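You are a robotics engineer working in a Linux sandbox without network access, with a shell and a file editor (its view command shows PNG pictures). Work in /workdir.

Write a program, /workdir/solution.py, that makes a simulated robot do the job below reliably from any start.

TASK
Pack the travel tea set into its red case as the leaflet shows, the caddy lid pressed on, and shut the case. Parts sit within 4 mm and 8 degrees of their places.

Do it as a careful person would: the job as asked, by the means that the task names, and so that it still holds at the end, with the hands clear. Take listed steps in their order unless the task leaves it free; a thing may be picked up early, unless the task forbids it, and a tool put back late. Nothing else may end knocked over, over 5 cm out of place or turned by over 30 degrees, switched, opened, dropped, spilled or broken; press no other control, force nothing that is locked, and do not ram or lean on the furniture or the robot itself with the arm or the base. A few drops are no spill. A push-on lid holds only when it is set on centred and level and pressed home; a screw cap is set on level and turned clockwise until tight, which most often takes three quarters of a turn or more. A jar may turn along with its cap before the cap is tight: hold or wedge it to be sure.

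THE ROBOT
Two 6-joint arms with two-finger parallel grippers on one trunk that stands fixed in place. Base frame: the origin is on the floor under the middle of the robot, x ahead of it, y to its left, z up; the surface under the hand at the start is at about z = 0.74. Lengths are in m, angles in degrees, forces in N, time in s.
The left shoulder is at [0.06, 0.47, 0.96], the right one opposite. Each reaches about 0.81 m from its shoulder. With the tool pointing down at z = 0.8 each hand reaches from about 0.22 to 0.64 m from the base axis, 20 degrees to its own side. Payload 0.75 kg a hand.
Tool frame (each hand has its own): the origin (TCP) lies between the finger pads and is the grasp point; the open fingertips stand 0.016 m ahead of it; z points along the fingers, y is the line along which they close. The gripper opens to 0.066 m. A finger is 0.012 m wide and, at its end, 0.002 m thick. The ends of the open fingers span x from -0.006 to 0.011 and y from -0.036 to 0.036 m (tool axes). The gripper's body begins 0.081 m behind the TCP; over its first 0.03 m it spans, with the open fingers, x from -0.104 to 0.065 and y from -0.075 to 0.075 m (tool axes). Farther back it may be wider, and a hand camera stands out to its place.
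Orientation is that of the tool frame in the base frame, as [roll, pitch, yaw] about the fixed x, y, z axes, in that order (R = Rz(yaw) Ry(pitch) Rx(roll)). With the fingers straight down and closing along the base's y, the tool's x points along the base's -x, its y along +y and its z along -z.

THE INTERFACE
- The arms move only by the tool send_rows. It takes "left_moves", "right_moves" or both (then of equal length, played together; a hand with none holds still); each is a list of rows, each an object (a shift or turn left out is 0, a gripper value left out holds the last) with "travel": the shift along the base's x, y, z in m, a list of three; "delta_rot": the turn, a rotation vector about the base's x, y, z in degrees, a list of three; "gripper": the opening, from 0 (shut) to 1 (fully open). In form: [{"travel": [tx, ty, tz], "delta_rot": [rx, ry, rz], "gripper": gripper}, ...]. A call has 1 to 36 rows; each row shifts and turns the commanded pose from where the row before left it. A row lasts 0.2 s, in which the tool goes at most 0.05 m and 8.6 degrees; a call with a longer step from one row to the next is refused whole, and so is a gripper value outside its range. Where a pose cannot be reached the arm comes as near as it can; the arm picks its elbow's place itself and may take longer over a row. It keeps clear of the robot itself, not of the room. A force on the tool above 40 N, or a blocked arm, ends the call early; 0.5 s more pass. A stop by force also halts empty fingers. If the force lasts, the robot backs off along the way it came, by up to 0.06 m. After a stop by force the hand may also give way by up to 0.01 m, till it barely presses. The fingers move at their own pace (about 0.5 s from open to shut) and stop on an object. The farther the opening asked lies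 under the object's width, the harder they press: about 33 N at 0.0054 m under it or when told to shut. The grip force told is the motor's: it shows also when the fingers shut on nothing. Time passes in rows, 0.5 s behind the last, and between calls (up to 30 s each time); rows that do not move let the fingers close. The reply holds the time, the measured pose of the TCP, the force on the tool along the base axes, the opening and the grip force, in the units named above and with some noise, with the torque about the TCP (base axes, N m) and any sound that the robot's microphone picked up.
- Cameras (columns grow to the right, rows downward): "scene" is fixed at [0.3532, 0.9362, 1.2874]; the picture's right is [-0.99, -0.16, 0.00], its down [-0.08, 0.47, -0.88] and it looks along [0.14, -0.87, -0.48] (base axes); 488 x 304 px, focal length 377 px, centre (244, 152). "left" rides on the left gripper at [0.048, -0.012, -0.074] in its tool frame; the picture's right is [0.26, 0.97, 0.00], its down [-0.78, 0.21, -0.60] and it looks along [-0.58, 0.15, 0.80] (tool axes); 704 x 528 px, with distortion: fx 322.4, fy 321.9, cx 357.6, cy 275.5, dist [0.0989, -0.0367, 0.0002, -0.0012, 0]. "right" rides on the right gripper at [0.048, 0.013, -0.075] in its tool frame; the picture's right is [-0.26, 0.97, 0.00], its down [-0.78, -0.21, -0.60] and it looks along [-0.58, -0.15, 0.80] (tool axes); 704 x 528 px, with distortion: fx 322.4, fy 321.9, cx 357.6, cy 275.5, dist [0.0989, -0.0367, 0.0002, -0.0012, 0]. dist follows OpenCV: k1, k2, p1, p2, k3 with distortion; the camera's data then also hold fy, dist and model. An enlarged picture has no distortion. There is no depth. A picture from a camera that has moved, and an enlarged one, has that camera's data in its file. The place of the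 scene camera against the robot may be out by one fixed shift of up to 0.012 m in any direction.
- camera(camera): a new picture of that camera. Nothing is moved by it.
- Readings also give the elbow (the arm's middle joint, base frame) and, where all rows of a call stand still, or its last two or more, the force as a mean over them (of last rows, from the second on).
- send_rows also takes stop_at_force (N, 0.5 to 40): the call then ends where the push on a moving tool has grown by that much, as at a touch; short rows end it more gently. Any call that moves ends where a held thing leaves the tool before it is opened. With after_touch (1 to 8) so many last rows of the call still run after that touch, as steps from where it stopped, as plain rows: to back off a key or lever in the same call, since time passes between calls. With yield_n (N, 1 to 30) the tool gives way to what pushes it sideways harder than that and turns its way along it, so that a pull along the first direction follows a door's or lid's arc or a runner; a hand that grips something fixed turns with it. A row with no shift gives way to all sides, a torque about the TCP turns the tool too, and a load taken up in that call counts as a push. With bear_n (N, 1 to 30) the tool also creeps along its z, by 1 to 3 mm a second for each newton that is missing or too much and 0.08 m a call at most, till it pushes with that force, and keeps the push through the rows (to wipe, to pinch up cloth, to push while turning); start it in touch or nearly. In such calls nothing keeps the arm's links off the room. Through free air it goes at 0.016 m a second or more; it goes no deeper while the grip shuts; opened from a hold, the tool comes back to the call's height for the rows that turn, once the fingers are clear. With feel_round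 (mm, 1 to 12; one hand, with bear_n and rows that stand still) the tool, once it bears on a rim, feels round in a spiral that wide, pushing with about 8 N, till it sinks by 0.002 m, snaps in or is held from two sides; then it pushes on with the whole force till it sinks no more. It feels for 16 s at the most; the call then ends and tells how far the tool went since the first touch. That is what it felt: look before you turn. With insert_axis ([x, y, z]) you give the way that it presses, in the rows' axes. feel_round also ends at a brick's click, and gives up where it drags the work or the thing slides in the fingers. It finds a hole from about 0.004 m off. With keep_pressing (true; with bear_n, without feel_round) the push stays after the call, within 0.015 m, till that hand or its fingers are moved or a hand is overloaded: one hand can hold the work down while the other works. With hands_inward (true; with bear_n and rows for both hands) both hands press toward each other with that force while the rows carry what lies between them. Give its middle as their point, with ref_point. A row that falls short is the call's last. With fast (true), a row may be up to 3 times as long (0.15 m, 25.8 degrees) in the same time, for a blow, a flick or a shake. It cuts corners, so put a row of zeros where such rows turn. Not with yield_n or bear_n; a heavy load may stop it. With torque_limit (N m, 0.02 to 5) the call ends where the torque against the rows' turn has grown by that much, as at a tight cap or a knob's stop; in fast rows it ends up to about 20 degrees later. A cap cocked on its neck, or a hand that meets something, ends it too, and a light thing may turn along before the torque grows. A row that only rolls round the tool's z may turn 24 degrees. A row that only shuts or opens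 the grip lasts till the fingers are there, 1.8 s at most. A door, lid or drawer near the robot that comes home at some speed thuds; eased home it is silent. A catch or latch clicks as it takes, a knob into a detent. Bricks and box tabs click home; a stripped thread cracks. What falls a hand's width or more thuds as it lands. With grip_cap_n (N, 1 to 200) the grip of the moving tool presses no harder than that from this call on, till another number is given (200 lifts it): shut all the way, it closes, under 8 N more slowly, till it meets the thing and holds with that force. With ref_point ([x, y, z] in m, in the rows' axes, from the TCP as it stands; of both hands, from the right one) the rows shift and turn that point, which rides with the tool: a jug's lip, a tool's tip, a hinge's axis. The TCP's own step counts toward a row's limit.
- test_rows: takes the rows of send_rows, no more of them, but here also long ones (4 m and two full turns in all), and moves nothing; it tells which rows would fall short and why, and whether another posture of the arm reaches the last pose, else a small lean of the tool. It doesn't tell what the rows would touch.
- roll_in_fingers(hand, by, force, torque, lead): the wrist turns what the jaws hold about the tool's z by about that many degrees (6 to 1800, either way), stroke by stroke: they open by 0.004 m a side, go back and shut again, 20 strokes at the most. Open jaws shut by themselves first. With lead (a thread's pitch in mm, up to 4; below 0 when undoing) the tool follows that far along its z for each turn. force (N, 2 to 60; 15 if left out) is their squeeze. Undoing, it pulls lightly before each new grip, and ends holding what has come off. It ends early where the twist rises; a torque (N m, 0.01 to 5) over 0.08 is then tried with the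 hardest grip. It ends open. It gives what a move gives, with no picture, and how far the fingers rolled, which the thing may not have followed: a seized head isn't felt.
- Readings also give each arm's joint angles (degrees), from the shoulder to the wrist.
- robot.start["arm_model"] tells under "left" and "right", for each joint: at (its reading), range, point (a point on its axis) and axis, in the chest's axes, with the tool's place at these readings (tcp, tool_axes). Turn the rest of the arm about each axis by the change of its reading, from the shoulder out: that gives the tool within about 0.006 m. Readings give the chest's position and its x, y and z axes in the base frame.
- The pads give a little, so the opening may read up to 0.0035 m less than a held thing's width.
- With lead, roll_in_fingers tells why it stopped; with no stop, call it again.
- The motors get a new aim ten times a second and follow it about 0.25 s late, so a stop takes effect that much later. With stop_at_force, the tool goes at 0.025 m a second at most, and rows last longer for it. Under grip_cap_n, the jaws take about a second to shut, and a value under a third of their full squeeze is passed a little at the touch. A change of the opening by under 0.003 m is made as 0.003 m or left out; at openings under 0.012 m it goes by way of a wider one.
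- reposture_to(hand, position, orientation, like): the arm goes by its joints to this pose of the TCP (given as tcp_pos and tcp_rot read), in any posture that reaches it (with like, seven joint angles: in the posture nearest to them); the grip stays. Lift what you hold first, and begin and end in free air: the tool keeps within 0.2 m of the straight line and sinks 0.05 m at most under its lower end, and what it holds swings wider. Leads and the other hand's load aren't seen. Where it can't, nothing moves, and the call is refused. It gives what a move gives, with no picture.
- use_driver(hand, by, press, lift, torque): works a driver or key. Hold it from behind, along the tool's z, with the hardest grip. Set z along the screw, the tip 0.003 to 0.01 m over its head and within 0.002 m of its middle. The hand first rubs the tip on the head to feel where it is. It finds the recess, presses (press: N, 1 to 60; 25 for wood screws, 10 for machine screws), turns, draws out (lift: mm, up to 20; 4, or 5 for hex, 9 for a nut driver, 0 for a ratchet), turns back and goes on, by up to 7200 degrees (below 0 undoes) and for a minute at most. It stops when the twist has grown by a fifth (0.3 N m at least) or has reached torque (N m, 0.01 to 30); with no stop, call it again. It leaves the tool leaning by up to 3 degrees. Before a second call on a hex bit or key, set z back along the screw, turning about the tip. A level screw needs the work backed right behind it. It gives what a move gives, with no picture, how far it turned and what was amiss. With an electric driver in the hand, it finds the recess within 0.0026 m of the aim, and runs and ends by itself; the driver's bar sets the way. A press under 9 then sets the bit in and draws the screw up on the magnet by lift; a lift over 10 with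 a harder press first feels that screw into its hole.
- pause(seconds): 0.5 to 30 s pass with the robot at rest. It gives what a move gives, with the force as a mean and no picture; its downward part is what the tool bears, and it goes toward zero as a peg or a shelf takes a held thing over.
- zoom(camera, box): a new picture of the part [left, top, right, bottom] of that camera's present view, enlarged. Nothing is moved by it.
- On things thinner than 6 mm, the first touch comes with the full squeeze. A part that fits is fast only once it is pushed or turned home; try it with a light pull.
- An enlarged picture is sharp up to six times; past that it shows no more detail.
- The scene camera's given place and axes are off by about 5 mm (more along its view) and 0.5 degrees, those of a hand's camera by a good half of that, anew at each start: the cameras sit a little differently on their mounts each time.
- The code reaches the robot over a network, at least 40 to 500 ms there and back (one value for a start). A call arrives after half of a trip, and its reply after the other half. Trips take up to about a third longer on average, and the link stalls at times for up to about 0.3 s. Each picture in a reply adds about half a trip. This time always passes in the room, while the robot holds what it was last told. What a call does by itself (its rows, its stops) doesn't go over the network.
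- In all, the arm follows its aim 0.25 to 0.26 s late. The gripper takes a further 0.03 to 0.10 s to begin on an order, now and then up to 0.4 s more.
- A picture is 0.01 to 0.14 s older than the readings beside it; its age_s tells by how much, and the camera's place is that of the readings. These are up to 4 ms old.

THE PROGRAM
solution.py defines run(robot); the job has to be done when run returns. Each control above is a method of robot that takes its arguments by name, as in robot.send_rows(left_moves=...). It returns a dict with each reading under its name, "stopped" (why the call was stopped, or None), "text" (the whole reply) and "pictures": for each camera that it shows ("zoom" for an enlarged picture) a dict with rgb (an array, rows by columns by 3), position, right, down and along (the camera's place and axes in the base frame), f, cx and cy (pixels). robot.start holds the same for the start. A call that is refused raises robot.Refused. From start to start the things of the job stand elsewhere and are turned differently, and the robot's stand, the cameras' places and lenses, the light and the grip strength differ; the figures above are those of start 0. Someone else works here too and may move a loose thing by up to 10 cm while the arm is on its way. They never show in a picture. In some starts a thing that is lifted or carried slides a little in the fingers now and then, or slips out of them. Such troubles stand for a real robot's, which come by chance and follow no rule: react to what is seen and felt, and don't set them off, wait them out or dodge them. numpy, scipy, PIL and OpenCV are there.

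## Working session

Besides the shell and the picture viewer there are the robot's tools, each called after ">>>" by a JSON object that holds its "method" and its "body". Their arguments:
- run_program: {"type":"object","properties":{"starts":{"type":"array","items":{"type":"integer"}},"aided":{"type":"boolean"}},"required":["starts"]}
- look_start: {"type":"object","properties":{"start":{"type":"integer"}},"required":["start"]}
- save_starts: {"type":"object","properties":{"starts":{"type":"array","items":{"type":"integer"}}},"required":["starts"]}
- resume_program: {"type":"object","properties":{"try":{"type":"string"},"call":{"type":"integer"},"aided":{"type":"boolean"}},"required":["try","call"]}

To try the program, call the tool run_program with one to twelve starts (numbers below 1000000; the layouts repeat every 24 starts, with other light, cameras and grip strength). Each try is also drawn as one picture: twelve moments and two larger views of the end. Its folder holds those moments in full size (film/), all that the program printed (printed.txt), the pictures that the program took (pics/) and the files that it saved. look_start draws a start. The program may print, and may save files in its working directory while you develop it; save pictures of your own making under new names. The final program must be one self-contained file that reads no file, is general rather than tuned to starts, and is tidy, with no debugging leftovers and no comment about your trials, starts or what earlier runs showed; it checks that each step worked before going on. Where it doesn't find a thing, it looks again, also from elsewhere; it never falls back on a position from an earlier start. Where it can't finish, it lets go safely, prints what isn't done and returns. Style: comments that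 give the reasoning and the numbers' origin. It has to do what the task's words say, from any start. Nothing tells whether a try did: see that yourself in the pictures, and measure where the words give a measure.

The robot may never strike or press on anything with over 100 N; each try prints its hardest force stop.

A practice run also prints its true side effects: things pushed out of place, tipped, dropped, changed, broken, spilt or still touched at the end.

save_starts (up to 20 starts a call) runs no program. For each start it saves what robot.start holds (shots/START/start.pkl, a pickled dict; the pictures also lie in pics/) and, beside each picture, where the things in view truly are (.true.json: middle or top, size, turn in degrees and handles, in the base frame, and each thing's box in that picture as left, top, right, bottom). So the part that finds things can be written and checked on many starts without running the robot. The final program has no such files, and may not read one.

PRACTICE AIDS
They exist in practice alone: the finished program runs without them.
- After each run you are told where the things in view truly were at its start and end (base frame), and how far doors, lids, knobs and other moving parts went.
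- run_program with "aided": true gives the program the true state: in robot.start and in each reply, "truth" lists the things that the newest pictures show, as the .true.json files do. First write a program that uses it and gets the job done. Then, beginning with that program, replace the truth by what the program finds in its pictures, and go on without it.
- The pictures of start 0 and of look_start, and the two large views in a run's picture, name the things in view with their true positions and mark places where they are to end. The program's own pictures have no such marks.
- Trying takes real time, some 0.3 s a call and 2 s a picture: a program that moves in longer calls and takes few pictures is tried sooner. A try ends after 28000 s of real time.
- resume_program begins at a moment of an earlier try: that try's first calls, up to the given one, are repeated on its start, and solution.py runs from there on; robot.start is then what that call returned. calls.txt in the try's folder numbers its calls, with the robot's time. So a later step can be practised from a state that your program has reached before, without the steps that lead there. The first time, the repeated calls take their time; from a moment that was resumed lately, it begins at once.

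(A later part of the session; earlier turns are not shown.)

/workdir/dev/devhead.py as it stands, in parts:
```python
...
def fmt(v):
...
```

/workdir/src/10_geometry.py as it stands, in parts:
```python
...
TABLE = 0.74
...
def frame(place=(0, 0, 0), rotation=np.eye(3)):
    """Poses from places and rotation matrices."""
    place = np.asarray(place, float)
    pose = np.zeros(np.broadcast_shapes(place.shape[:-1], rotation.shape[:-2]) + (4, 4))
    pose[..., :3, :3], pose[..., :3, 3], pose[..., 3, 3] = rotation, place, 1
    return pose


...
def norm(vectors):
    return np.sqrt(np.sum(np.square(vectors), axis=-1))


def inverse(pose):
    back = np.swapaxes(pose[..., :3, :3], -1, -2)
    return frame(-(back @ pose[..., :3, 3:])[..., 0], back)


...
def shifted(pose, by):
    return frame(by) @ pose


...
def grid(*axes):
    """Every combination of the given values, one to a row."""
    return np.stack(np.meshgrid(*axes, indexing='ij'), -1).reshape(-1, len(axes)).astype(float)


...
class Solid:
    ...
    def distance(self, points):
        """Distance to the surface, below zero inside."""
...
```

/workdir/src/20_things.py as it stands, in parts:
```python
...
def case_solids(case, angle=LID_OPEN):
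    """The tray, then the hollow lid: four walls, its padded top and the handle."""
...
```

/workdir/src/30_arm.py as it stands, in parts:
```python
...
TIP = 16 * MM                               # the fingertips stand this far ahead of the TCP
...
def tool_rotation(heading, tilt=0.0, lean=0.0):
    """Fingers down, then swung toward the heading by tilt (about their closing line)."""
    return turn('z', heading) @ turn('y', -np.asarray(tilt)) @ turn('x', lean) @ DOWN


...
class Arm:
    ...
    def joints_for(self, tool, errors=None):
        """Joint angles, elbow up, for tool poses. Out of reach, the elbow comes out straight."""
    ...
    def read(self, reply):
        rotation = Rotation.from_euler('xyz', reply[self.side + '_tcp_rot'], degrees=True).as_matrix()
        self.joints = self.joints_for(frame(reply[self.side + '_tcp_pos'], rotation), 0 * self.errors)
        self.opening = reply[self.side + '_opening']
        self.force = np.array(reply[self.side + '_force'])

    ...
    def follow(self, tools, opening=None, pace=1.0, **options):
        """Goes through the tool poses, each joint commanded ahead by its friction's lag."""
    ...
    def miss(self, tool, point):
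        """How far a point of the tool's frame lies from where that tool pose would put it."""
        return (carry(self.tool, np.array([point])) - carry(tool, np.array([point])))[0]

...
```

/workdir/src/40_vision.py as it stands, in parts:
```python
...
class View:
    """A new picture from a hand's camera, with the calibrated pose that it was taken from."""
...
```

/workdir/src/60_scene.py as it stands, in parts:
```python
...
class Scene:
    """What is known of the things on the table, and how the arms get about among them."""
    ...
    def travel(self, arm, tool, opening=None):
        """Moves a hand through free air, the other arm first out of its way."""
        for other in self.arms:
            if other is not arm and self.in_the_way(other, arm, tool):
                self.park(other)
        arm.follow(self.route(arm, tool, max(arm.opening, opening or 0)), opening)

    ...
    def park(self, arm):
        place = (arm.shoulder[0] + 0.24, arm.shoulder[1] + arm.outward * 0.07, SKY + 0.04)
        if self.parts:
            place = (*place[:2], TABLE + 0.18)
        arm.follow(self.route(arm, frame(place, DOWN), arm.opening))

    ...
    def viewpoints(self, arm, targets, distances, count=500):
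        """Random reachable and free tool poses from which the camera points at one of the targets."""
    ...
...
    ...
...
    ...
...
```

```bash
        targets = targets[self.random.integers(len(targets), size=count)]
        heading = np.arctan2(*(targets - arm.shoulder).T[1::-1]) + uniform(-110, 110, count) * DEG
        rotations = tool_rotation(heading, uniform(-30, 35, count) * DEG, uniform(-30, 30, count) * DEG)
        # The picture is free of the fingers above its middle.
        sight = carry(inverse(arm.tool) @ arm.eye, uniform(*distances, (count, 1)) * [0, -0.28, 0.96])
        tools = frame(targets - (rotations @ sight[..., None])[..., 0], rotations)
        tools = tools[(arm.leeway(tools) > 4 * DEG) & (tools[:, 2, 3] > TABLE + 0.06) & (tools[:, 0, 3] > 0.2)]
        load = arm.held.corners(arm.hold) if arm.held else None
        return tools[arm.clearance(tools, self.solids(without=[arm.held]), FULL_OPEN, load) > 30 * MM]

    def sight_of(self, arm, tools, points):
        """For each tool pose and point, 0 if it is hidden, else the sine of the view's steepness."""
        eyes = tools @ inverse(arm.tool) @ arm.eye
        free = arm.lens.free_of(finger_bodies(arm))
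        free = cv2.erode(free, np.ones((25, 25), np.uint8), borderValue=0)
        seen = sample(free, arm.lens.pixels(carry(inverse(eyes), points))) > 0
        if self.case is not None:
            lid = Solid.between(lid_pose(self.case, self.lid_angle), (-CASE_HALF[0], -2 * CASE_HALF[1], 0),
                                (CASE_HALF[0], 0, LID_DEPTH))
            seen &= ~lid.hides(eyes[:, None, :3, 3], points)
        rays = eyes[:, None, :3, 3] - points
        return seen * rays[..., 2] / norm(rays)

    def tour(self, arm, tools):
        """Visits the tool poses, always the nearest next, and yields a view from each."""
        tools = list(tools)
        while tools:
            ways = [np.abs(arm.joints_for(tool) - arm.joints).max() for tool in tools]
            try:
                self.travel(arm, tools.pop(int(np.argmin(ways))))
            except Trouble as trouble:
                print('A view is left out:', trouble)
                continue
            yield View(arm)

    # -- calibration

    def calibrate(self):
        """Finds the case, and from views of it each arm's errors."""
        sightings = []
        for arm in self.arms:
            if arm.tool[2, 3] < SKY + 0.04:
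                arm.follow(frame((*arm.tool[:2, 3], SKY + 0.05), DOWN))
        for arm in self.arms:
            view, fit = self.find_case(arm)
            self.case = upright((*fit.pose[:2, 3], FOAM_TOP), yaw_of(fit.pose))
            sightings.append((arm, view.joints, inverse(view.eye) @ fit.pose))
            self.adjust(sightings)
            # Parts are under 7 cm tall; the leaflet stands farther off than all of them.
            self.fixtures = [Solid.between(np.eye(4), (0.15, -0.9, TABLE), (1.1, 0.9, TABLE + 0.07)),
                             Solid.between(np.eye(4), (0.62, -0.9, TABLE), (1.1, 0.9, SKY - 0.03))]
            for _ in range(4):
                missing = 11 - sum(sighting[0] is arm for sighting in sightings)
                for view in self.tour(arm, self.telling_views(arm, sightings, min(missing, 7))):
                    view.mask(case_solids(self.case)[1:])
                    fit = Fit([view], FOAM_OUTLINE, self.case, ANY_POSE, (10, 8, 5, 3, 3), signed=True)
                    if fit.share < 0.8:
                        fit = search_case(view)
                    if fit and fit.hits > 150 and fit.share > 0.7:
                        sightings.append((arm, view.joints, inverse(view.eye) @ fit.pose))
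                        self.adjust(sightings)
            if sum(sighting[0] is arm for sighting in sightings) < 6:
                raise Trouble(f'the {arm.side} hand cannot see the case well enough')

    def find_case(self, arm):
        """Looks from one place after another until the foam shows. Returns the view and the fit."""
        targets = grid(np.arange(0.35, 0.7, 0.05), span(0.25, 0.05), (FOAM_TOP,))
        for attempt in range(12):
            view = View(arm)
            fit = search_case(view)
            if fit:
                return view, fit
            if self.case is not None and attempt < 4:
                wanted = carry(self.case, FOAM_OUTLINE[::4, 0])
            else:
                wanted = targets[norm(targets - targets[self.random.integers(len(targets))]) < 0.25]
            tools = self.viewpoints(arm, wanted, (0.3, 0.55), 1500)
            if len(tools):
                self.travel(arm, tools[np.argmax(self.sight_of(arm, tools, wanted).sum(1))])
        raise Trouble('the case is nowhere to be seen')

    def telling_views(self, arm, sightings, count):
        """Tool poses with a good view of the foam, picked to tell the most about the arm's errors."""
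        if count <= 0:
            return []
        edges = carry(self.case, FOAM_OUTLINE[::4, 0])
        tools = self.viewpoints(arm, (edges + 2 * self.case[:3, 3]) / 3, (0.17, 0.48), 4000)
        sight = self.sight_of(arm, tools, edges)
        tools = tools[np.argsort(-np.minimum(sight, 0.7).mean(1))[:max(len(tools) // 3, 20)]]
        known = [joints for who, joints, _ in sightings if who is arm]
        joints = np.r_[known, arm.joints_for(tools)]
        seen_as = inverse(arm.eye_at(joints, arm.errors)) @ self.case
        slopes = np.stack([as_six(inverse(self.case) @ arm.eye_at(joints, arm.errors + 0.01 * change) @ seen_as)
                           for change in np.diag(ERROR_SPREAD)], 1) / (0.01 * SIGHTING_NOISE)
        gains = slopes @ np.swapaxes(slopes, 1, 2)
        information = np.eye(len(ERROR_SPREAD)) + gains[:len(known)].sum(0)
        chosen = []
        for _ in range(min(count, len(tools))):
            chosen.append(int(np.argmax(np.linalg.slogdet(information + gains[len(known):])[1])))
            information = information + gains[len(known) + chosen[-1]]
        return tools[sorted(set(chosen))]

    def adjust(self, sightings):
        """Finds the arms' errors and the case's pose that best explain all sightings of the foam."""
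        size = len(ERROR_SPREAD)

        def misfit(values):
            case = upright((*values[-3:-1], FOAM_TOP), values[-1])
            gaps = []
            for arm, errors in zip(self.arms, values[:-3].reshape(2, size)):
                gaps.append(errors / ERROR_SPREAD)
                own = [sighting[1:] for sighting in sightings if sighting[0] is arm]
                if own:
                    joints, seen_as = map(np.array, zip(*own))
                    gaps.append(np.ravel(as_six(inverse(case) @ arm.eye_at(joints, errors) @ seen_as)
                                         / SIGHTING_NOISE))
                    # The fingertips are known to lie within some millimetres of their reading.
                    true, read = (arm.links(joints[0], share * errors)[1][:3, 3] for share in (1, 0))
                    gaps.append((true - read) / (7 * MM))
            return np.concatenate(gaps)

        start = np.r_[self.arms[0].errors, self.arms[1].errors, self.case[:2, 3], yaw_of(self.case)]
        result = least_squares(misfit, start, x_scale=np.r_[ERROR_SPREAD, ERROR_SPREAD, 0.01, 0.01, 0.05],
                               loss='soft_l1', f_scale=3, max_nfev=25)
        self.arms[0].errors, self.arms[1].errors = result.x[:-3].reshape(2, size)
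        self.case = upright((*result.x[-3:-1], FOAM_TOP), result.x[-1])
        note('adjust', len(sightings), rms=np.sqrt(np.mean(result.fun ** 2)), case=result.x[-3:] / [MM, MM, DEG])  #DEV


SIGHTING_NOISE = np.array([0.25 * MM] * 3 + [0.07 * DEG] * 3)   # mostly the readings' rounding

E
cat > ../dev/devhead.py <<'E'

# ---- DEV ----
import pickle, time
LOG=[];NOTES=[]
def fmt(v):
    if isinstance(v,(np.ndarray,list,tuple)) and len(v) and not isinstance(v[0],str): return np.array2string(np.asarray(v,float),precision=2,suppress_small=True,separator=',',max_line_width=300).replace(' ','')
    return f'{v:.2f}' if isinstance(v,(float,np.floating)) else str(v)
def note(*a,**k):
    s=f'[{len(LOG)}] '+' '.join(map(fmt,a))+' '+' '.join(f'{n}={fmt(v)}' for n,v in k.items());NOTES.append(s)
    if globals().get('ECHO'):_print(s)
_print=print
def print(*a): note('PRINT',*a); _print(*a)
class Recorder:
    def __init__(s,r): s._r=r;s.start=r.start;s.Refused=r.Refused
    def __getattr__(s,n):
        def call(**k):
            o=getattr(s._r,n)(**k);e=dict(o);e['pictures']={c:{a:b for a,b in p.items() if a!='rgb'} for c,p in o['pictures'].items()}
            LOG.append((n,k,e))
            if o['stopped']:note('STOPPED',o['stopped'])
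            for line in o['text'].split('\n'):
                if 'sound' in line or 'heard' in line:note('SOUND',line)
            return o
        return call
def truth_of(name):
    for n,k,o in LOG[::-1]:
        if o['pictures']: return [t for t in o.get('truth',[]) if t['name'].endswith(name)]
    return []
def dev_run(f,robot):
    t0=time.time();c0=time.process_time()
    try: f(Recorder(robot))
    finally:
        note('real',time.time()-t0,'cpu',time.process_time()-c0)
        st=dict(robot.start);st['pictures']={c:{a:b for a,b in p.items() if a!='rgb'} for c,p in st['pictures'].items()}
        pickle.dump((st,LOG,globals().get('KEEP')),open('log.pkl','wb'));open('notes.txt','w').write('\n'.join(NOTES)+'\n')
E
cat > ../dev/build.py <<'E'
#!/usr/bin/env python3
# build.py [final | experiment-file]
import glob,sys
src=''.join(open(f).read() for f in sorted(glob.glob('/workdir/src/[0-9]*.py')))
if sys.argv[1:]==['final']:
    src=''.join(l for l in src.splitlines(True) if '#DEV' not in l).rstrip()+'\n'
else:
    src+=open('/workdir/dev/devhead.py').read()
    open('/workdir/dev/lib.py','w').write(src)
    if sys.argv[1:]:src+=open(sys.argv[1]).read()
    src+='\n_run=run\ndef run(robot): dev_run(_run,robot)\n'
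open('/workdir/solution.py','w').write(src);compile(src,'solution.py','exec');print(len(src.splitlines()),'lines')
E
chmod +x ../dev/build.py; cd ../dev; ./build.py; cat > t8.py <<'E'
from lib import *
import lib,sys
from layouts import truth
from mont import mont
class Fake:
    def __init__(s,n): s.start=pickle.load(open(f'../shots/{n}/start.pkl','rb'))
    def camera(s,camera): return s.start
T=[]
for n in range(24):
    sc=Scene(Fake(n));c=[t for t in truth(n) if t['name']=='tea case'][0];row=[]
    for arm in sc.arms:
        t0=time.time();v=View(arm);f=search_case(v)
        row.append(f'{f.hits} {f.share:.2f} {fmt((f.pose[:2,3]-c["centre"][:2])*1000)} {wrap(yaw_of(f.pose)-c["yaw"]*DEG)/DEG:.0f}' if f else 'none')
    lib._print(n,row,round(time.time()-t0,1))
for n,side,m in((3,1,(5.69,.82,-4.82)),(3,0,(.04,.89,.88)),(4,1,(2.42,-.51,-4.28)),(4,0,(2.55,1.04,-5.3))):
    sc=Scene(Fake(n));arm=sc.arms[side];arm.errors[12:15]=np.array(m)*MM;v=View(arm)
    im=(255*(sc.robot.start['pictures'][arm.side]['rgb'][...,::-1]/255)**.6).astype(np.uint8).copy()
    cv2.drawContours(im,cv2.findContours(v.free,cv2.RETR_LIST,cv2.CHAIN_APPROX_NONE)[0],-1,(0,255,0));T.append(im[120:])
mont(T,'m.png',2,.8)
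E
python3 t8.py
```

```text
901 lines
0 ['336 0.99 [-17.4,18.56] -3', 'none'] 0.4
1 ['351 1.00 [-9.76,23.95] 2', 'none'] 0.4
2 ['266 0.99 [8.15,-21.51] -3', 'none'] 0.4
3 ['329 1.00 [-17.25,5.71] 2', 'none'] 0.4
4 ['346 0.98 [-2.28,-22.96] -3', '261 1.00 [14.07,15.88] -2'] 0.4
5 ['237 1.00 [-4.06,9.51] 0', 'none'] 0.4
6 ['272 0.93 [-15.15,12.39] 8', '226 1.00 [-17.12,-19.53] -5'] 0.4
7 ['268 0.97 [13.23,-20.22] -2', 'none'] 0.4
8 ['298 0.98 [2.66,5.57] -6', 'none'] 0.4
9 ['264 0.84 [16.52,-5.26] -1', 'none'] 0.4
10 ['329 1.00 [-1.2,4.5] -1', 'none'] 0.4
11 ['296 0.94 [12.25,-13.77] -4', 'none'] 0.4
12 ['313 1.00 [15.55,-5.] 4', 'none'] 0.4
13 ['333 1.00 [-6.95,-2.6] 1', 'none'] 0.4
14 ['275 1.00 [10.29,6.92] 3', '185 0.84 [19.32,15.07] 4'] 0.4
15 ['none', 'none'] 0.4
16 ['298 0.94 [10.84,2.01] 2', 'none'] 0.4
17 ['none', 'none'] 0.4
18 ['245 1.00 [-1.65,-6.11] -0', 'none'] 0.4
19 ['284 0.91 [1.59,3.08] 1', 'none'] 0.4
20 ['295 0.95 [9.76,6.79] 3', 'none'] 0.4
21 ['337 0.99 [-0.77,25.27] 1', 'none'] 0.4
22 ['318 1.00 [-3.93,3.64] 1', 'none'] 0.4
23 ['304 1.00 [6.03,8.19] 6', 'none'] 0.3
```

View /workdir/dev/m.png

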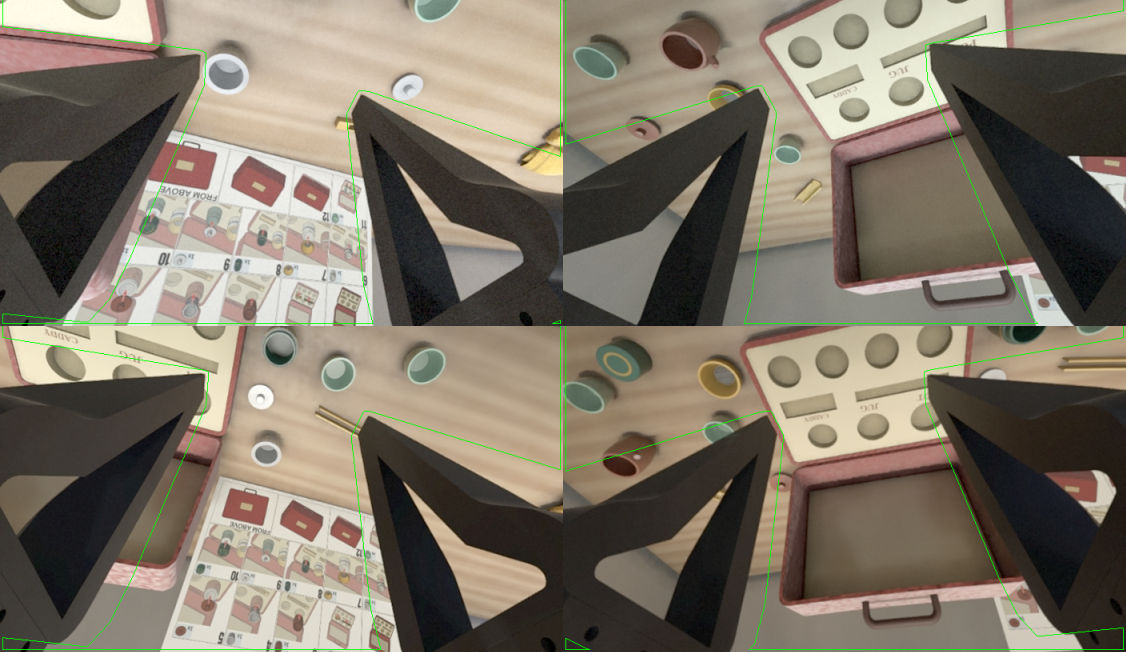

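```bash
cd /workdir; python3 - <<'E'
s=open('src/60_scene.py').read()
s=s.replace('''    # -- calibration
''','''    def scan(self, arm, points, count, distances):
        """Up to count views that between them show each of the points twice or more, steeply."""
        tools = self.viewpoints(arm, points, distances, 2500)
        if len(tools) == 0:
            return []
        eyes = (tools @ inverse(arm.tool) @ arm.eye)[:, :3, 3]
        worth = self.sight_of(arm, tools, points) ** 2 * np.minimum(1, 0.35 / norm(eyes[:, None] - points))
        # Views that need little twist of the wrist are quicker to reach.
        ease = 1 - 0.12 * np.abs(arm.joints_for(tools)[:, 5] - arm.joints[5])
        covered, chosen = np.zeros(len(points)), []
        for _ in range(count):
            chosen.append(int(np.argmax(ease * (worth @ np.exp(-2 * covered)))))
            covered += worth[chosen[-1]]
            ease = ease * np.minimum(1, norm(eyes - eyes[chosen[-1]]) / 0.07)   # apart, they give depth
        return list(self.tour(arm, tools[sorted(set(chosen))]))

    # -- calibration
''')
open('src/60_scene.py','w').write(s)
E
cat > dev/x1.py <<'E'
KEEP={}
def run(robot):
    sc=Scene(robot);sc.calibrate();note('calibrated')
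    pts=grid(np.arange(.22,.82,.035),np.arange(-.72,.62,.035),(TABLE+.02,))
    pts=pts[case_solids(sc.case)[0].distance(pts)>.01]
    n0=len(LOG)
    for arm in sc.arms[::-1]:
        sc.scan(arm,pts[arm.outward*(pts[:,1]-sc.case[1,3])>-.03],8,(.25,.5))
    KEEP.update(case=sc.case,errors=[a.errors for a in sc.arms],survey=(n0,len(LOG)))
    rng=np.random.default_rng(0)
    for arm in sc.arms:
        T=frame((.45,arm.outward*.25,.88),tool_rotation(-arm.outward*.5,0.2))
        sc.travel(arm,T)
        for w in(.05,.028,.012,.066):
            arm.follow(T,w);arm.follow(T)
            if w<.06:View(arm)
        for i in range(5):
            G=shifted(T,rng.normal(size=3)*[.004,.004,.01]);m=[]
            for k in range(4):
                arm.follow(G);m.append(fmt(np.round(arm.miss(G,(0,0,TIP))*1000,1)))
            note('settle',*m)
        sc.park(arm)
E
dev/build.py dev/x1.py
```

```text
939 lines
```

>>> {"method": "run_program", "body": {"starts": [0,5,14,15,16,17], "aided": true}}

```text
start 0: the program ran to its end; ended at 189 s after 146 calls; force stops 0; side effects: none; picture: runs/008_start0/film.png
truly, at the start (base frame, m): tea case middle [0.438, -0.104, 0.756], turned -96.0 degrees; clay teapot middle [0.518, -0.385, 0.769], turned 83.0 degrees; infuser basket middle [0.633, 0.264, 0.762], turned -30.0 degrees; porcelain jug middle [0.423, 0.277, 0.774], turned -10.0 degrees; brass strainer middle [0.537, -0.533, 0.752], turned -65.0 degrees; small tea caddy middle [0.355, 0.192, 0.77], turned 179.0 degrees; caddy stopper middle [0.554, 0.441, 0.75], turned -139.0 degrees; small tea cup middle [0.529, 0.155, 0.758], turned -111.0 degrees; small tea cup middle [0.538, 0.291, 0.758], turned -4.0 degrees; small tea cup middle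 [0.403, -0.448, 0.758], turned 43.0 degrees; small tea cup middle [0.362, -0.351, 0.758], turned 74.0 degrees; bamboo tongs middle [0.412, 0.387, 0.748], turned -5.0 degrees; bamboo scoop middle [0.639, -0.421, 0.748], turned 52.0 degrees; caddy lid middle [0.336, -0.537, 0.756], turned 107.0 degrees; tea case lid middle [0.631, -0.123, 0.874], turned to 102.0 degrees (shut 0.0, open 102.0)
truly, at the end (base frame, m): tea case middle [0.438, -0.104, 0.756], turned -96.0 degrees; clay teapot middle [0.518, -0.385, 0.769], turned 83.0 degrees; infuser basket middle [0.633, 0.264, 0.762], turned -30.0 degrees; porcelain jug middle [0.423, 0.277, 0.774], turned -10.0 degrees; brass strainer middle [0.537, -0.533, 0.752], turned -65.0 degrees; small tea caddy middle [0.355, 0.192, 0.77], turned 179.0 degrees; caddy stopper middle [0.554, 0.441, 0.75], turned -139.0 degrees; small tea cup middle [0.529, 0.155, 0.758], turned -111.0 degrees; small tea cup middle [0.538, 0.291, 0.758], turned -4.0 degrees; small tea cup middle [0.403, -0.448, 0.758], turned 43.0 degrees; small tea cup middle [0.362, -0.351, 0.758], turned 74.0 degrees; bamboo tongs middle [0.412, 0.387, 0.748], turned -5.0 degrees; bamboo scoop middle [0.639, -0.421, 0.748], turned 52.0 degrees; caddy lid middle [0.336, -0.537, 0.756], turned 107.0 degrees
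truly, parts that move: tea case lid turns from 0 (shut) to 102 (open) degrees: 102 at the start, 102 to 102 on the way, 102 at the end

start 5: the program ran to its end; ended at 191 s after 146 calls; force stops 0; side effects: none; picture: runs/008_start5/film.png
truly, at the start (base frame, m): tea case middle [0.512, -0.039, 0.756], turned -86.0 degrees; clay teapot middle [0.283, -0.167, 0.769], turned -20.0 degrees; infuser basket middle [0.472, 0.274, 0.762], turned 38.0 degrees; teapot lid middle [0.331, -0.475, 0.752], turned 174.0 degrees; porcelain jug middle [0.368, 0.248, 0.774], turned 167.0 degrees; brass strainer middle [0.552, -0.479, 0.752], turned -153.0 degrees; small tea caddy middle [0.281, 0.232, 0.77], turned -31.0 degrees; caddy stopper middle [0.442, 0.46, 0.75], turned -5.0 degrees; small tea cup middle [0.569, 0.481, 0.758], turned -65.0 degrees; small tea cup middle [0.339, 0.105, 0.758], turned 164.0 degrees; small tea cup middle [0.697, -0.209, 0.758], turned -165.0 degrees; small tea cup middle [0.395, -0.328, 0.758], turned -99.0 degrees; bamboo tongs middle [0.477, 0.374, 0.748], turned 5.0 degrees; bamboo scoop middle [0.298, -0.294, 0.748], turned -67.0 degrees; caddy lid middle [0.512, -0.289, 0.756], turned 6.0 degrees; tea case lid middle [0.705, -0.026, 0.874], turned to 102.0 degrees (shut 0.0, open 102.0)
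truly, at the end (base frame, m): tea case middle [0.512, -0.039, 0.756], turned -86.0 degrees; clay teapot middle [0.283, -0.167, 0.769], turned -20.0 degrees; infuser basket middle [0.472, 0.274, 0.762], turned 38.0 degrees; teapot lid middle [0.331, -0.475, 0.752], turned 174.0 degrees; porcelain jug middle [0.368, 0.248, 0.774], turned 167.0 degrees; brass strainer middle [0.552, -0.479, 0.752], turned -153.0 degrees; small tea caddy middle [0.281, 0.232, 0.77], turned -31.0 degrees; caddy stopper middle [0.442, 0.46, 0.75], turned -5.0 degrees; small tea cup middle [0.569, 0.481, 0.758], turned -65.0 degrees; small tea cup middle [0.339, 0.105, 0.758], turned 164.0 degrees; small tea cup middle [0.395, -0.328, 0.758], turned -99.0 degrees; bamboo tongs middle [0.477, 0.374, 0.748], turned 5.0 degrees; bamboo scoop middle [0.298, -0.294, 0.748], turned -67.0 degrees; caddy lid middle [0.512, -0.289, 0.756], turned 6.0 degrees
truly, parts that move: tea case lid turns from 0 (shut) to 102 (open) degrees: 102 at the start, 102 to 102 on the way, 102 at the end

start 14: the program ran to its end; ended at 174 s after 144 calls; force stops 0; side effects: none; picture: runs/008_start14/film.png
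truly, at the start (base frame, m): tea case middle [0.632, -0.089, 0.756], turned 179.0 degrees; clay teapot middle [0.335, -0.151, 0.769], turned 45.0 degrees; infuser basket middle [0.481, 0.126, 0.762], turned -59.0 degrees; teapot lid middle [0.293, -0.55, 0.752], turned 13.0 degrees; porcelain jug middle [0.319, 0.338, 0.774], turned -168.0 degrees; small tea caddy middle [0.364, 0.064, 0.77], turned -131.0 degrees; caddy stopper middle [0.43, 0.445, 0.75], turned 7.0 degrees; small tea cup middle [0.284, 0.166, 0.758], turned 139.0 degrees; small tea cup middle [0.314, -0.026, 0.758], turned -86.0 degrees; small tea cup middle [0.445, -0.293, 0.758], turned -58.0 degrees; small tea cup middle [0.334, -0.463, 0.758], turned -151.0 degrees; bamboo tongs middle [0.556, 0.267, 0.748], turned -109.0 degrees; bamboo scoop middle [0.382, -0.563, 0.748], turned -101.0 degrees; caddy lid middle [0.426, -0.377, 0.756], turned 120.0 degrees; tea case lid middle [0.627, -0.283, 0.874], turned to 102.0 degrees (shut 0.0, open 102.0)
truly, at the end (base frame, m): tea case middle [0.673, -0.055, 0.756], turned 165.0 degrees; clay teapot middle [0.335, -0.151, 0.769], turned 45.0 degrees; infuser basket middle [0.481, 0.126, 0.762], turned -59.0 degrees; teapot lid middle [0.293, -0.55, 0.752], turned 13.0 degrees; porcelain jug middle [0.319, 0.338, 0.774], turned -168.0 degrees; brass strainer middle [0.618, -0.384, 0.752], turned -70.0 degrees; small tea caddy middle [0.364, 0.064, 0.77], turned -131.0 degrees; caddy stopper middle [0.43, 0.445, 0.75], turned 7.0 degrees; small tea cup middle [0.284, 0.166, 0.758], turned 139.0 degrees; small tea cup middle [0.314, -0.026, 0.758], turned -86.0 degrees; small tea cup middle [0.445, -0.293, 0.758], turned -58.0 degrees; small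 tea cup middle [0.334, -0.463, 0.758], turned -151.0 degrees; bamboo tongs middle [0.556, 0.267, 0.748], turned -109.0 degrees; bamboo scoop middle [0.382, -0.563, 0.748], turned -101.0 degrees; caddy lid middle [0.426, -0.377, 0.756], turned 120.0 degrees
truly, parts that move: tea case lid turns from 0 (shut) to 102 (open) degrees: 102 at the start, 101.7 to 102 on the way, 102 at the end

start 15: the program ran to its end; ended at 180 s after 150 calls; force stops 0; side effects: none; picture: runs/008_start15/film.png
truly, at the start (base frame, m): tea case middle [0.504, -0.048, 0.756], turned 94.0 degrees; clay teapot middle [0.29, -0.391, 0.769], turned -92.0 degrees; infuser basket middle [0.576, 0.382, 0.762], turned -84.0 degrees; teapot lid middle [0.425, -0.318, 0.752], turned 167.0 degrees; porcelain jug middle [0.322, 0.373, 0.774], turned 149.0 degrees; brass strainer middle [0.587, -0.282, 0.752], turned 61.0 degrees; small tea caddy middle [0.412, 0.337, 0.77], turned 10.0 degrees; caddy stopper middle [0.484, 0.298, 0.75], turned 158.0 degrees; small tea cup middle [0.355, 0.219, 0.758], turned 151.0 degrees; small tea cup middle [0.501, 0.408, 0.758], turned 80.0 degrees; small tea cup middle [0.563, -0.391, 0.758], turned -30.0 degrees; small tea cup middle [0.376, -0.536, 0.758], turned 155.0 degrees; bamboo tongs middle [0.604, 0.201, 0.748], turned 102.0 degrees; bamboo scoop middle [0.475, -0.479, 0.748], turned 82.0 degrees; caddy lid middle [0.275, -0.54, 0.756], turned 54.0 degrees; tea case lid middle [0.311, -0.063, 0.874], turned to 102.0 degrees (shut 0.0, open 102.0)
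truly, at the end (base frame, m): tea case middle [0.504, -0.048, 0.756], turned 94.0 degrees; clay teapot middle [0.29, -0.391, 0.769], turned -92.0 degrees; infuser basket middle [0.576, 0.382, 0.762], turned -84.0 degrees; teapot lid middle [0.425, -0.318, 0.752], turned 167.0 degrees; porcelain jug middle [0.322, 0.373, 0.774], turned 149.0 degrees; brass strainer middle [0.587, -0.282, 0.752], turned 61.0 degrees; small tea caddy middle [0.412, 0.337, 0.77], turned 10.0 degrees; caddy stopper middle [0.484, 0.298, 0.75], turned 158.0 degrees; small tea cup middle [0.355, 0.219, 0.758], turned 151.0 degrees; small tea cup middle [0.501, 0.408, 0.758], turned 80.0 degrees; small tea cup middle [0.563, -0.391, 0.758], turned -30.0 degrees; small tea cup middle [0.376, -0.536, 0.758], turned 155.0 degrees; bamboo tongs middle [0.604, 0.201, 0.748], turned 102.0 degrees; bamboo scoop middle [0.475, -0.479, 0.748], turned 82.0 degrees; caddy lid middle [0.275, -0.54, 0.756], turned 54.0 degrees
truly, parts that move: tea case lid turns from 0 (shut) to 102 (open) degrees: 102 at the start, 102 to 102 on the way, 102 at the end

start 16: the program ran to its end; ended at 209 s after 145 calls; force stops 1, the hardest at 40 N; side effects: none; picture: runs/008_start16/film.png
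truly, at the start (base frame, m): tea case middle [0.382, -0.072, 0.756], turned -92.0 degrees; clay teapot middle [0.418, -0.316, 0.769], turned -92.0 degrees; infuser basket middle [0.627, 0.266, 0.762], turned 90.0 degrees; teapot lid middle [0.435, -0.598, 0.752], turned 71.0 degrees; porcelain jug middle [0.316, 0.304, 0.774], turned 7.0 degrees; brass strainer middle [0.37, -0.438, 0.752], turned -7.0 degrees; small tea caddy middle [0.631, 0.172, 0.77], turned 147.0 degrees; caddy stopper middle [0.373, 0.448, 0.75], turned -102.0 degrees; small tea cup middle [0.475, 0.157, 0.758], turned -112.0 degrees; small tea cup middle [0.632, 0.377, 0.758], turned 168.0 degrees; small tea cup middle [0.305, -0.328, 0.758], turned 63.0 degrees; bamboo tongs middle [0.449, 0.414, 0.748], turned -77.0 degrees; bamboo scoop middle [0.288, -0.514, 0.748], turned 65.0 degrees; caddy lid middle [0.738, -0.194, 0.756], turned -3.0 degrees; tea case lid middle [0.575, -0.08, 0.874], turned to 102.0 degrees (shut 0.0, open 102.0); leaflet middle [0.794, 0.322, 0.873], turned -86.0 degrees
truly, at the end (base frame, m): tea case middle [0.382, -0.072, 0.756], turned -92.0 degrees; clay teapot middle [0.418, -0.316, 0.769], turned -92.0 degrees; infuser basket middle [0.627, 0.266, 0.762], turned 90.0 degrees; teapot lid middle [0.435, -0.598, 0.752], turned 71.0 degrees; porcelain jug middle [0.316, 0.304, 0.774], turned 7.0 degrees; brass strainer middle [0.37, -0.438, 0.752], turned -7.0 degrees; small tea caddy middle [0.631, 0.172, 0.77], turned 147.0 degrees; caddy stopper middle [0.373, 0.448, 0.75], turned -102.0 degrees; small tea cup middle [0.475, 0.157, 0.758], turned -112.0 degrees; small tea cup middle [0.632, 0.377, 0.758], turned 168.0 degrees; small tea cup middle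 [0.654, -0.427, 0.758], turned -12.0 degrees; small tea cup middle [0.305, -0.328, 0.758], turned 63.0 degrees; bamboo tongs middle [0.449, 0.414, 0.748], turned -77.0 degrees; bamboo scoop middle [0.288, -0.514, 0.748], turned 65.0 degrees; caddy lid middle [0.738, -0.194, 0.756], turned -3.0 degrees
truly, parts that move: tea case lid turns from 0 (shut) to 102 (open) degrees: 102 at the start, 102 to 102 on the way, 102 at the end
A view is left out: the right arm stopped in row 4 (right hand): the force on the tool passed its limit at 40 N (the readings are from after the stop); the commanded pose is now the measured one

start 17: the program crashed; ended at 174 s after 86 calls; force stops 1, the hardest at 46 N; side effects: none; picture: runs/008_start17/film.png
truly, at the start (base frame, m): tea case middle [0.631, -0.121, 0.756], turned 100.0 degrees; clay teapot middle [0.412, -0.276, 0.769], turned 70.0 degrees; infuser basket middle [0.642, 0.107, 0.762], turned -109.0 degrees; teapot lid middle [0.515, -0.418, 0.752], turned 0.0 degrees; porcelain jug middle [0.403, 0.226, 0.774], turned 44.0 degrees; brass strainer middle [0.765, -0.362, 0.752], turned 41.0 degrees; small tea caddy middle [0.418, 0.046, 0.77], turned 90.0 degrees; caddy stopper middle [0.728, 0.224, 0.75], turned -65.0 degrees; small tea cup middle [0.492, 0.25, 0.758], turned 76.0 degrees; small tea cup middle [0.501, 0.101, 0.758], turned -73.0 degrees; small tea cup middle [0.496, -0.619, 0.758], turned -72.0 degrees; small tea cup middle [0.431, -0.424, 0.758], turned 111.0 degrees; bamboo tongs middle [0.643, 0.287, 0.748], turned -92.0 degrees; bamboo scoop middle [0.654, -0.434, 0.748], turned 70.0 degrees; caddy lid middle [0.578, -0.518, 0.756], turned -103.0 degrees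; tea case lid middle [0.441, -0.153, 0.874], turned to 102.0 degrees (shut 0.0, open 102.0)
truly, at the end (base frame, m): tea case middle [0.655, -0.096, 0.756], turned 105.0 degrees; clay teapot middle [0.412, -0.276, 0.769], turned 70.0 degrees; infuser basket middle [0.642, 0.107, 0.762], turned -109.0 degrees; teapot lid middle [0.515, -0.418, 0.752], turned 0.0 degrees; porcelain jug middle [0.403, 0.226, 0.774], turned 44.0 degrees; brass strainer middle [0.765, -0.362, 0.752], turned 41.0 degrees; small tea caddy middle [0.418, 0.046, 0.77], turned 90.0 degrees; caddy stopper middle [0.728, 0.224, 0.75], turned -65.0 degrees; small tea cup middle [0.492, 0.25, 0.758], turned 76.0 degrees; small tea cup middle [0.501, 0.101, 0.758], turned -73.0 degrees; small tea cup middle [0.496, -0.619, 0.758], turned -72.0 degrees; small tea cup middle [0.431, -0.424, 0.758], turned 111.0 degrees; bamboo tongs middle [0.643, 0.287, 0.748], turned -92.0 degrees; bamboo scoop middle [0.654, -0.434, 0.748], turned 70.0 degrees; caddy lid middle [0.578, -0.518, 0.756], turned -103.0 degrees; tea case lid middle [0.469, -0.147, 0.874], turned to 102.0 degrees (shut 0.0, open 102.0)
truly, parts that move: tea case lid turns from 0 (shut) to 102 (open) degrees: 102 at the start, 102 to 102 on the way, 102 at the end
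Traceback (most recent call last):
  File "solution.py", line 939, in run
    def run(robot): dev_run(_run,robot)
                    ~~~~~~~^^^^^^^^^^^^
  File "solution.py", line 910, in dev_run
    try: f(Recorder(robot))
         ~^^^^^^^^^^^^^^^^^
  File "solution.py", line 927, in run
    sc.travel(arm,T)
    ~~~~~~~~~^^^^^^^
  File "solution.py", line 715, in travel
    arm.follow(self.route(arm, tool, max(arm.opening, opening or 0)), opening)
    ~~~~~~~~~~^^^^^^^^^^^^^^^^^^^^^^^^^^^^^^^^^^^^^^^^^^^^^^^^^^^^^^^^^^^^^^^^
  File "solution.py", line 412, in follow
    raise Trouble(f'the {self.side} arm {stopped}')
<run_path>.Trouble: the right arm stopped in row 15 (right hand): the force on the tool passed its limit at 46 N (the readings are from after the stop); the commanded pose is now the measured one
```

```bash
cd /workdir; for d in $(ls -d runs/*|tail -6); do echo $d; grep adjust $d/notes.txt | tail -1; grep -v -e adjust -e settle $d/notes.txt; done; grep settle $(ls -d runs/*|tail -6|head -1)/notes.txt
```

```text
runs/008_start0
[48] adjust 22 rms=2.06 case=[432.72,-105.01,-95.61]
[48] calibrated 
[146] real 203.53 cpu 5.29 
runs/008_start14
[46] adjust 22 rms=1.51 case=[629.89,-86.24,178.64]
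[46] calibrated 
[144] real 197.35 cpu 4.93 
runs/008_start15
[52] adjust 22 rms=1.51 case=[496.01,-46.49,94.55]
[52] calibrated 
[150] real 203.36 cpu 5.84 
runs/008_start16
[48] adjust 22 rms=2.26 case=[387.34,-76.11,-93.31]
[48] calibrated 
[77] STOPPED stopped in row 4 (right hand): the force on the tool passed its limit at 40 N (the readings are from after the stop); the commanded pose is now the measured one 
[77] PRINT A view is left out: the right arm stopped in row 4 (right hand): the force on the tool passed its limit at 40 N (the readings are from after the stop); the commanded pose is now the measured one 
[145] real 218.71 cpu 5.53 
runs/008_start17
[53] adjust 22 rms=2.34 case=[632.53,-120.93,99.72]
[53] calibrated 
[86] STOPPED stopped in row 15 (right hand): the force on the tool passed its limit at 46 N (the readings are from after the stop); the commanded pose is now the measured one 
[86] real 185.23 cpu 6.04 
runs/008_start5
[48] adjust 22 rms=1.39 case=[509.01,-37.2,-85.75]
[48] calibrated 
[146] real 206.59 cpu 5.09 
[96] settle [-0.3,-1.,0.] [0.2,-0.2,-0.2] [1.,0.9,-0.7] [0.5,0.3,-0.6] 
[100] settle [1.3,0.5,0.4] [-0.4,-2.,-0.3] [-0.4,1.1,0.3] [0.7,0.7,1.] 
[104] settle [-0.8,-0.3,-0.5] [1.4,1.4,-0.1] [1.7,0.3,0.7] [0.3,-1.5,0.7] 
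[108] settle [0.5,-1.4,0.3] [-1.6,-1.2,-0.6] [-1.5,1.1,-0.9] [1.3,-0.8,-0.3] 
[112] settle [0.2,0.2,2.] [-2.5,0.3,-1.2] [1.5,0.8,0.8] [3.3,1.2,1.7] 
[129] settle [0.2,-0.4,-1.8] [-1.5,1.2,-2.3] [0.2,-1.3,1.4] [1.7,0.3,1.3] 
[133] settle [-0.,-0.2,-0.6] [-0.7,0.3,-0.3] [-0.6,0.2,-0.2] [0.9,0.2,-0.1] 
[137] settle [0.8,1.3,0.2] [-0.3,-0.2,-0.2] [-0.8,-1.9,-0.] [0.5,-0.4,-0.] 
[141] settle [0.9,-0.2,-0.2] [-0.9,0.2,-0.4] [0.3,0.3,0.3] [0.6,-1.1,0.8] 
[145] settle [-0.4,0.8,-0.9] [0.6,-1.,1.8] [-0.3,-0.6,1.] [-0.8,0.7,-0.6] 
```

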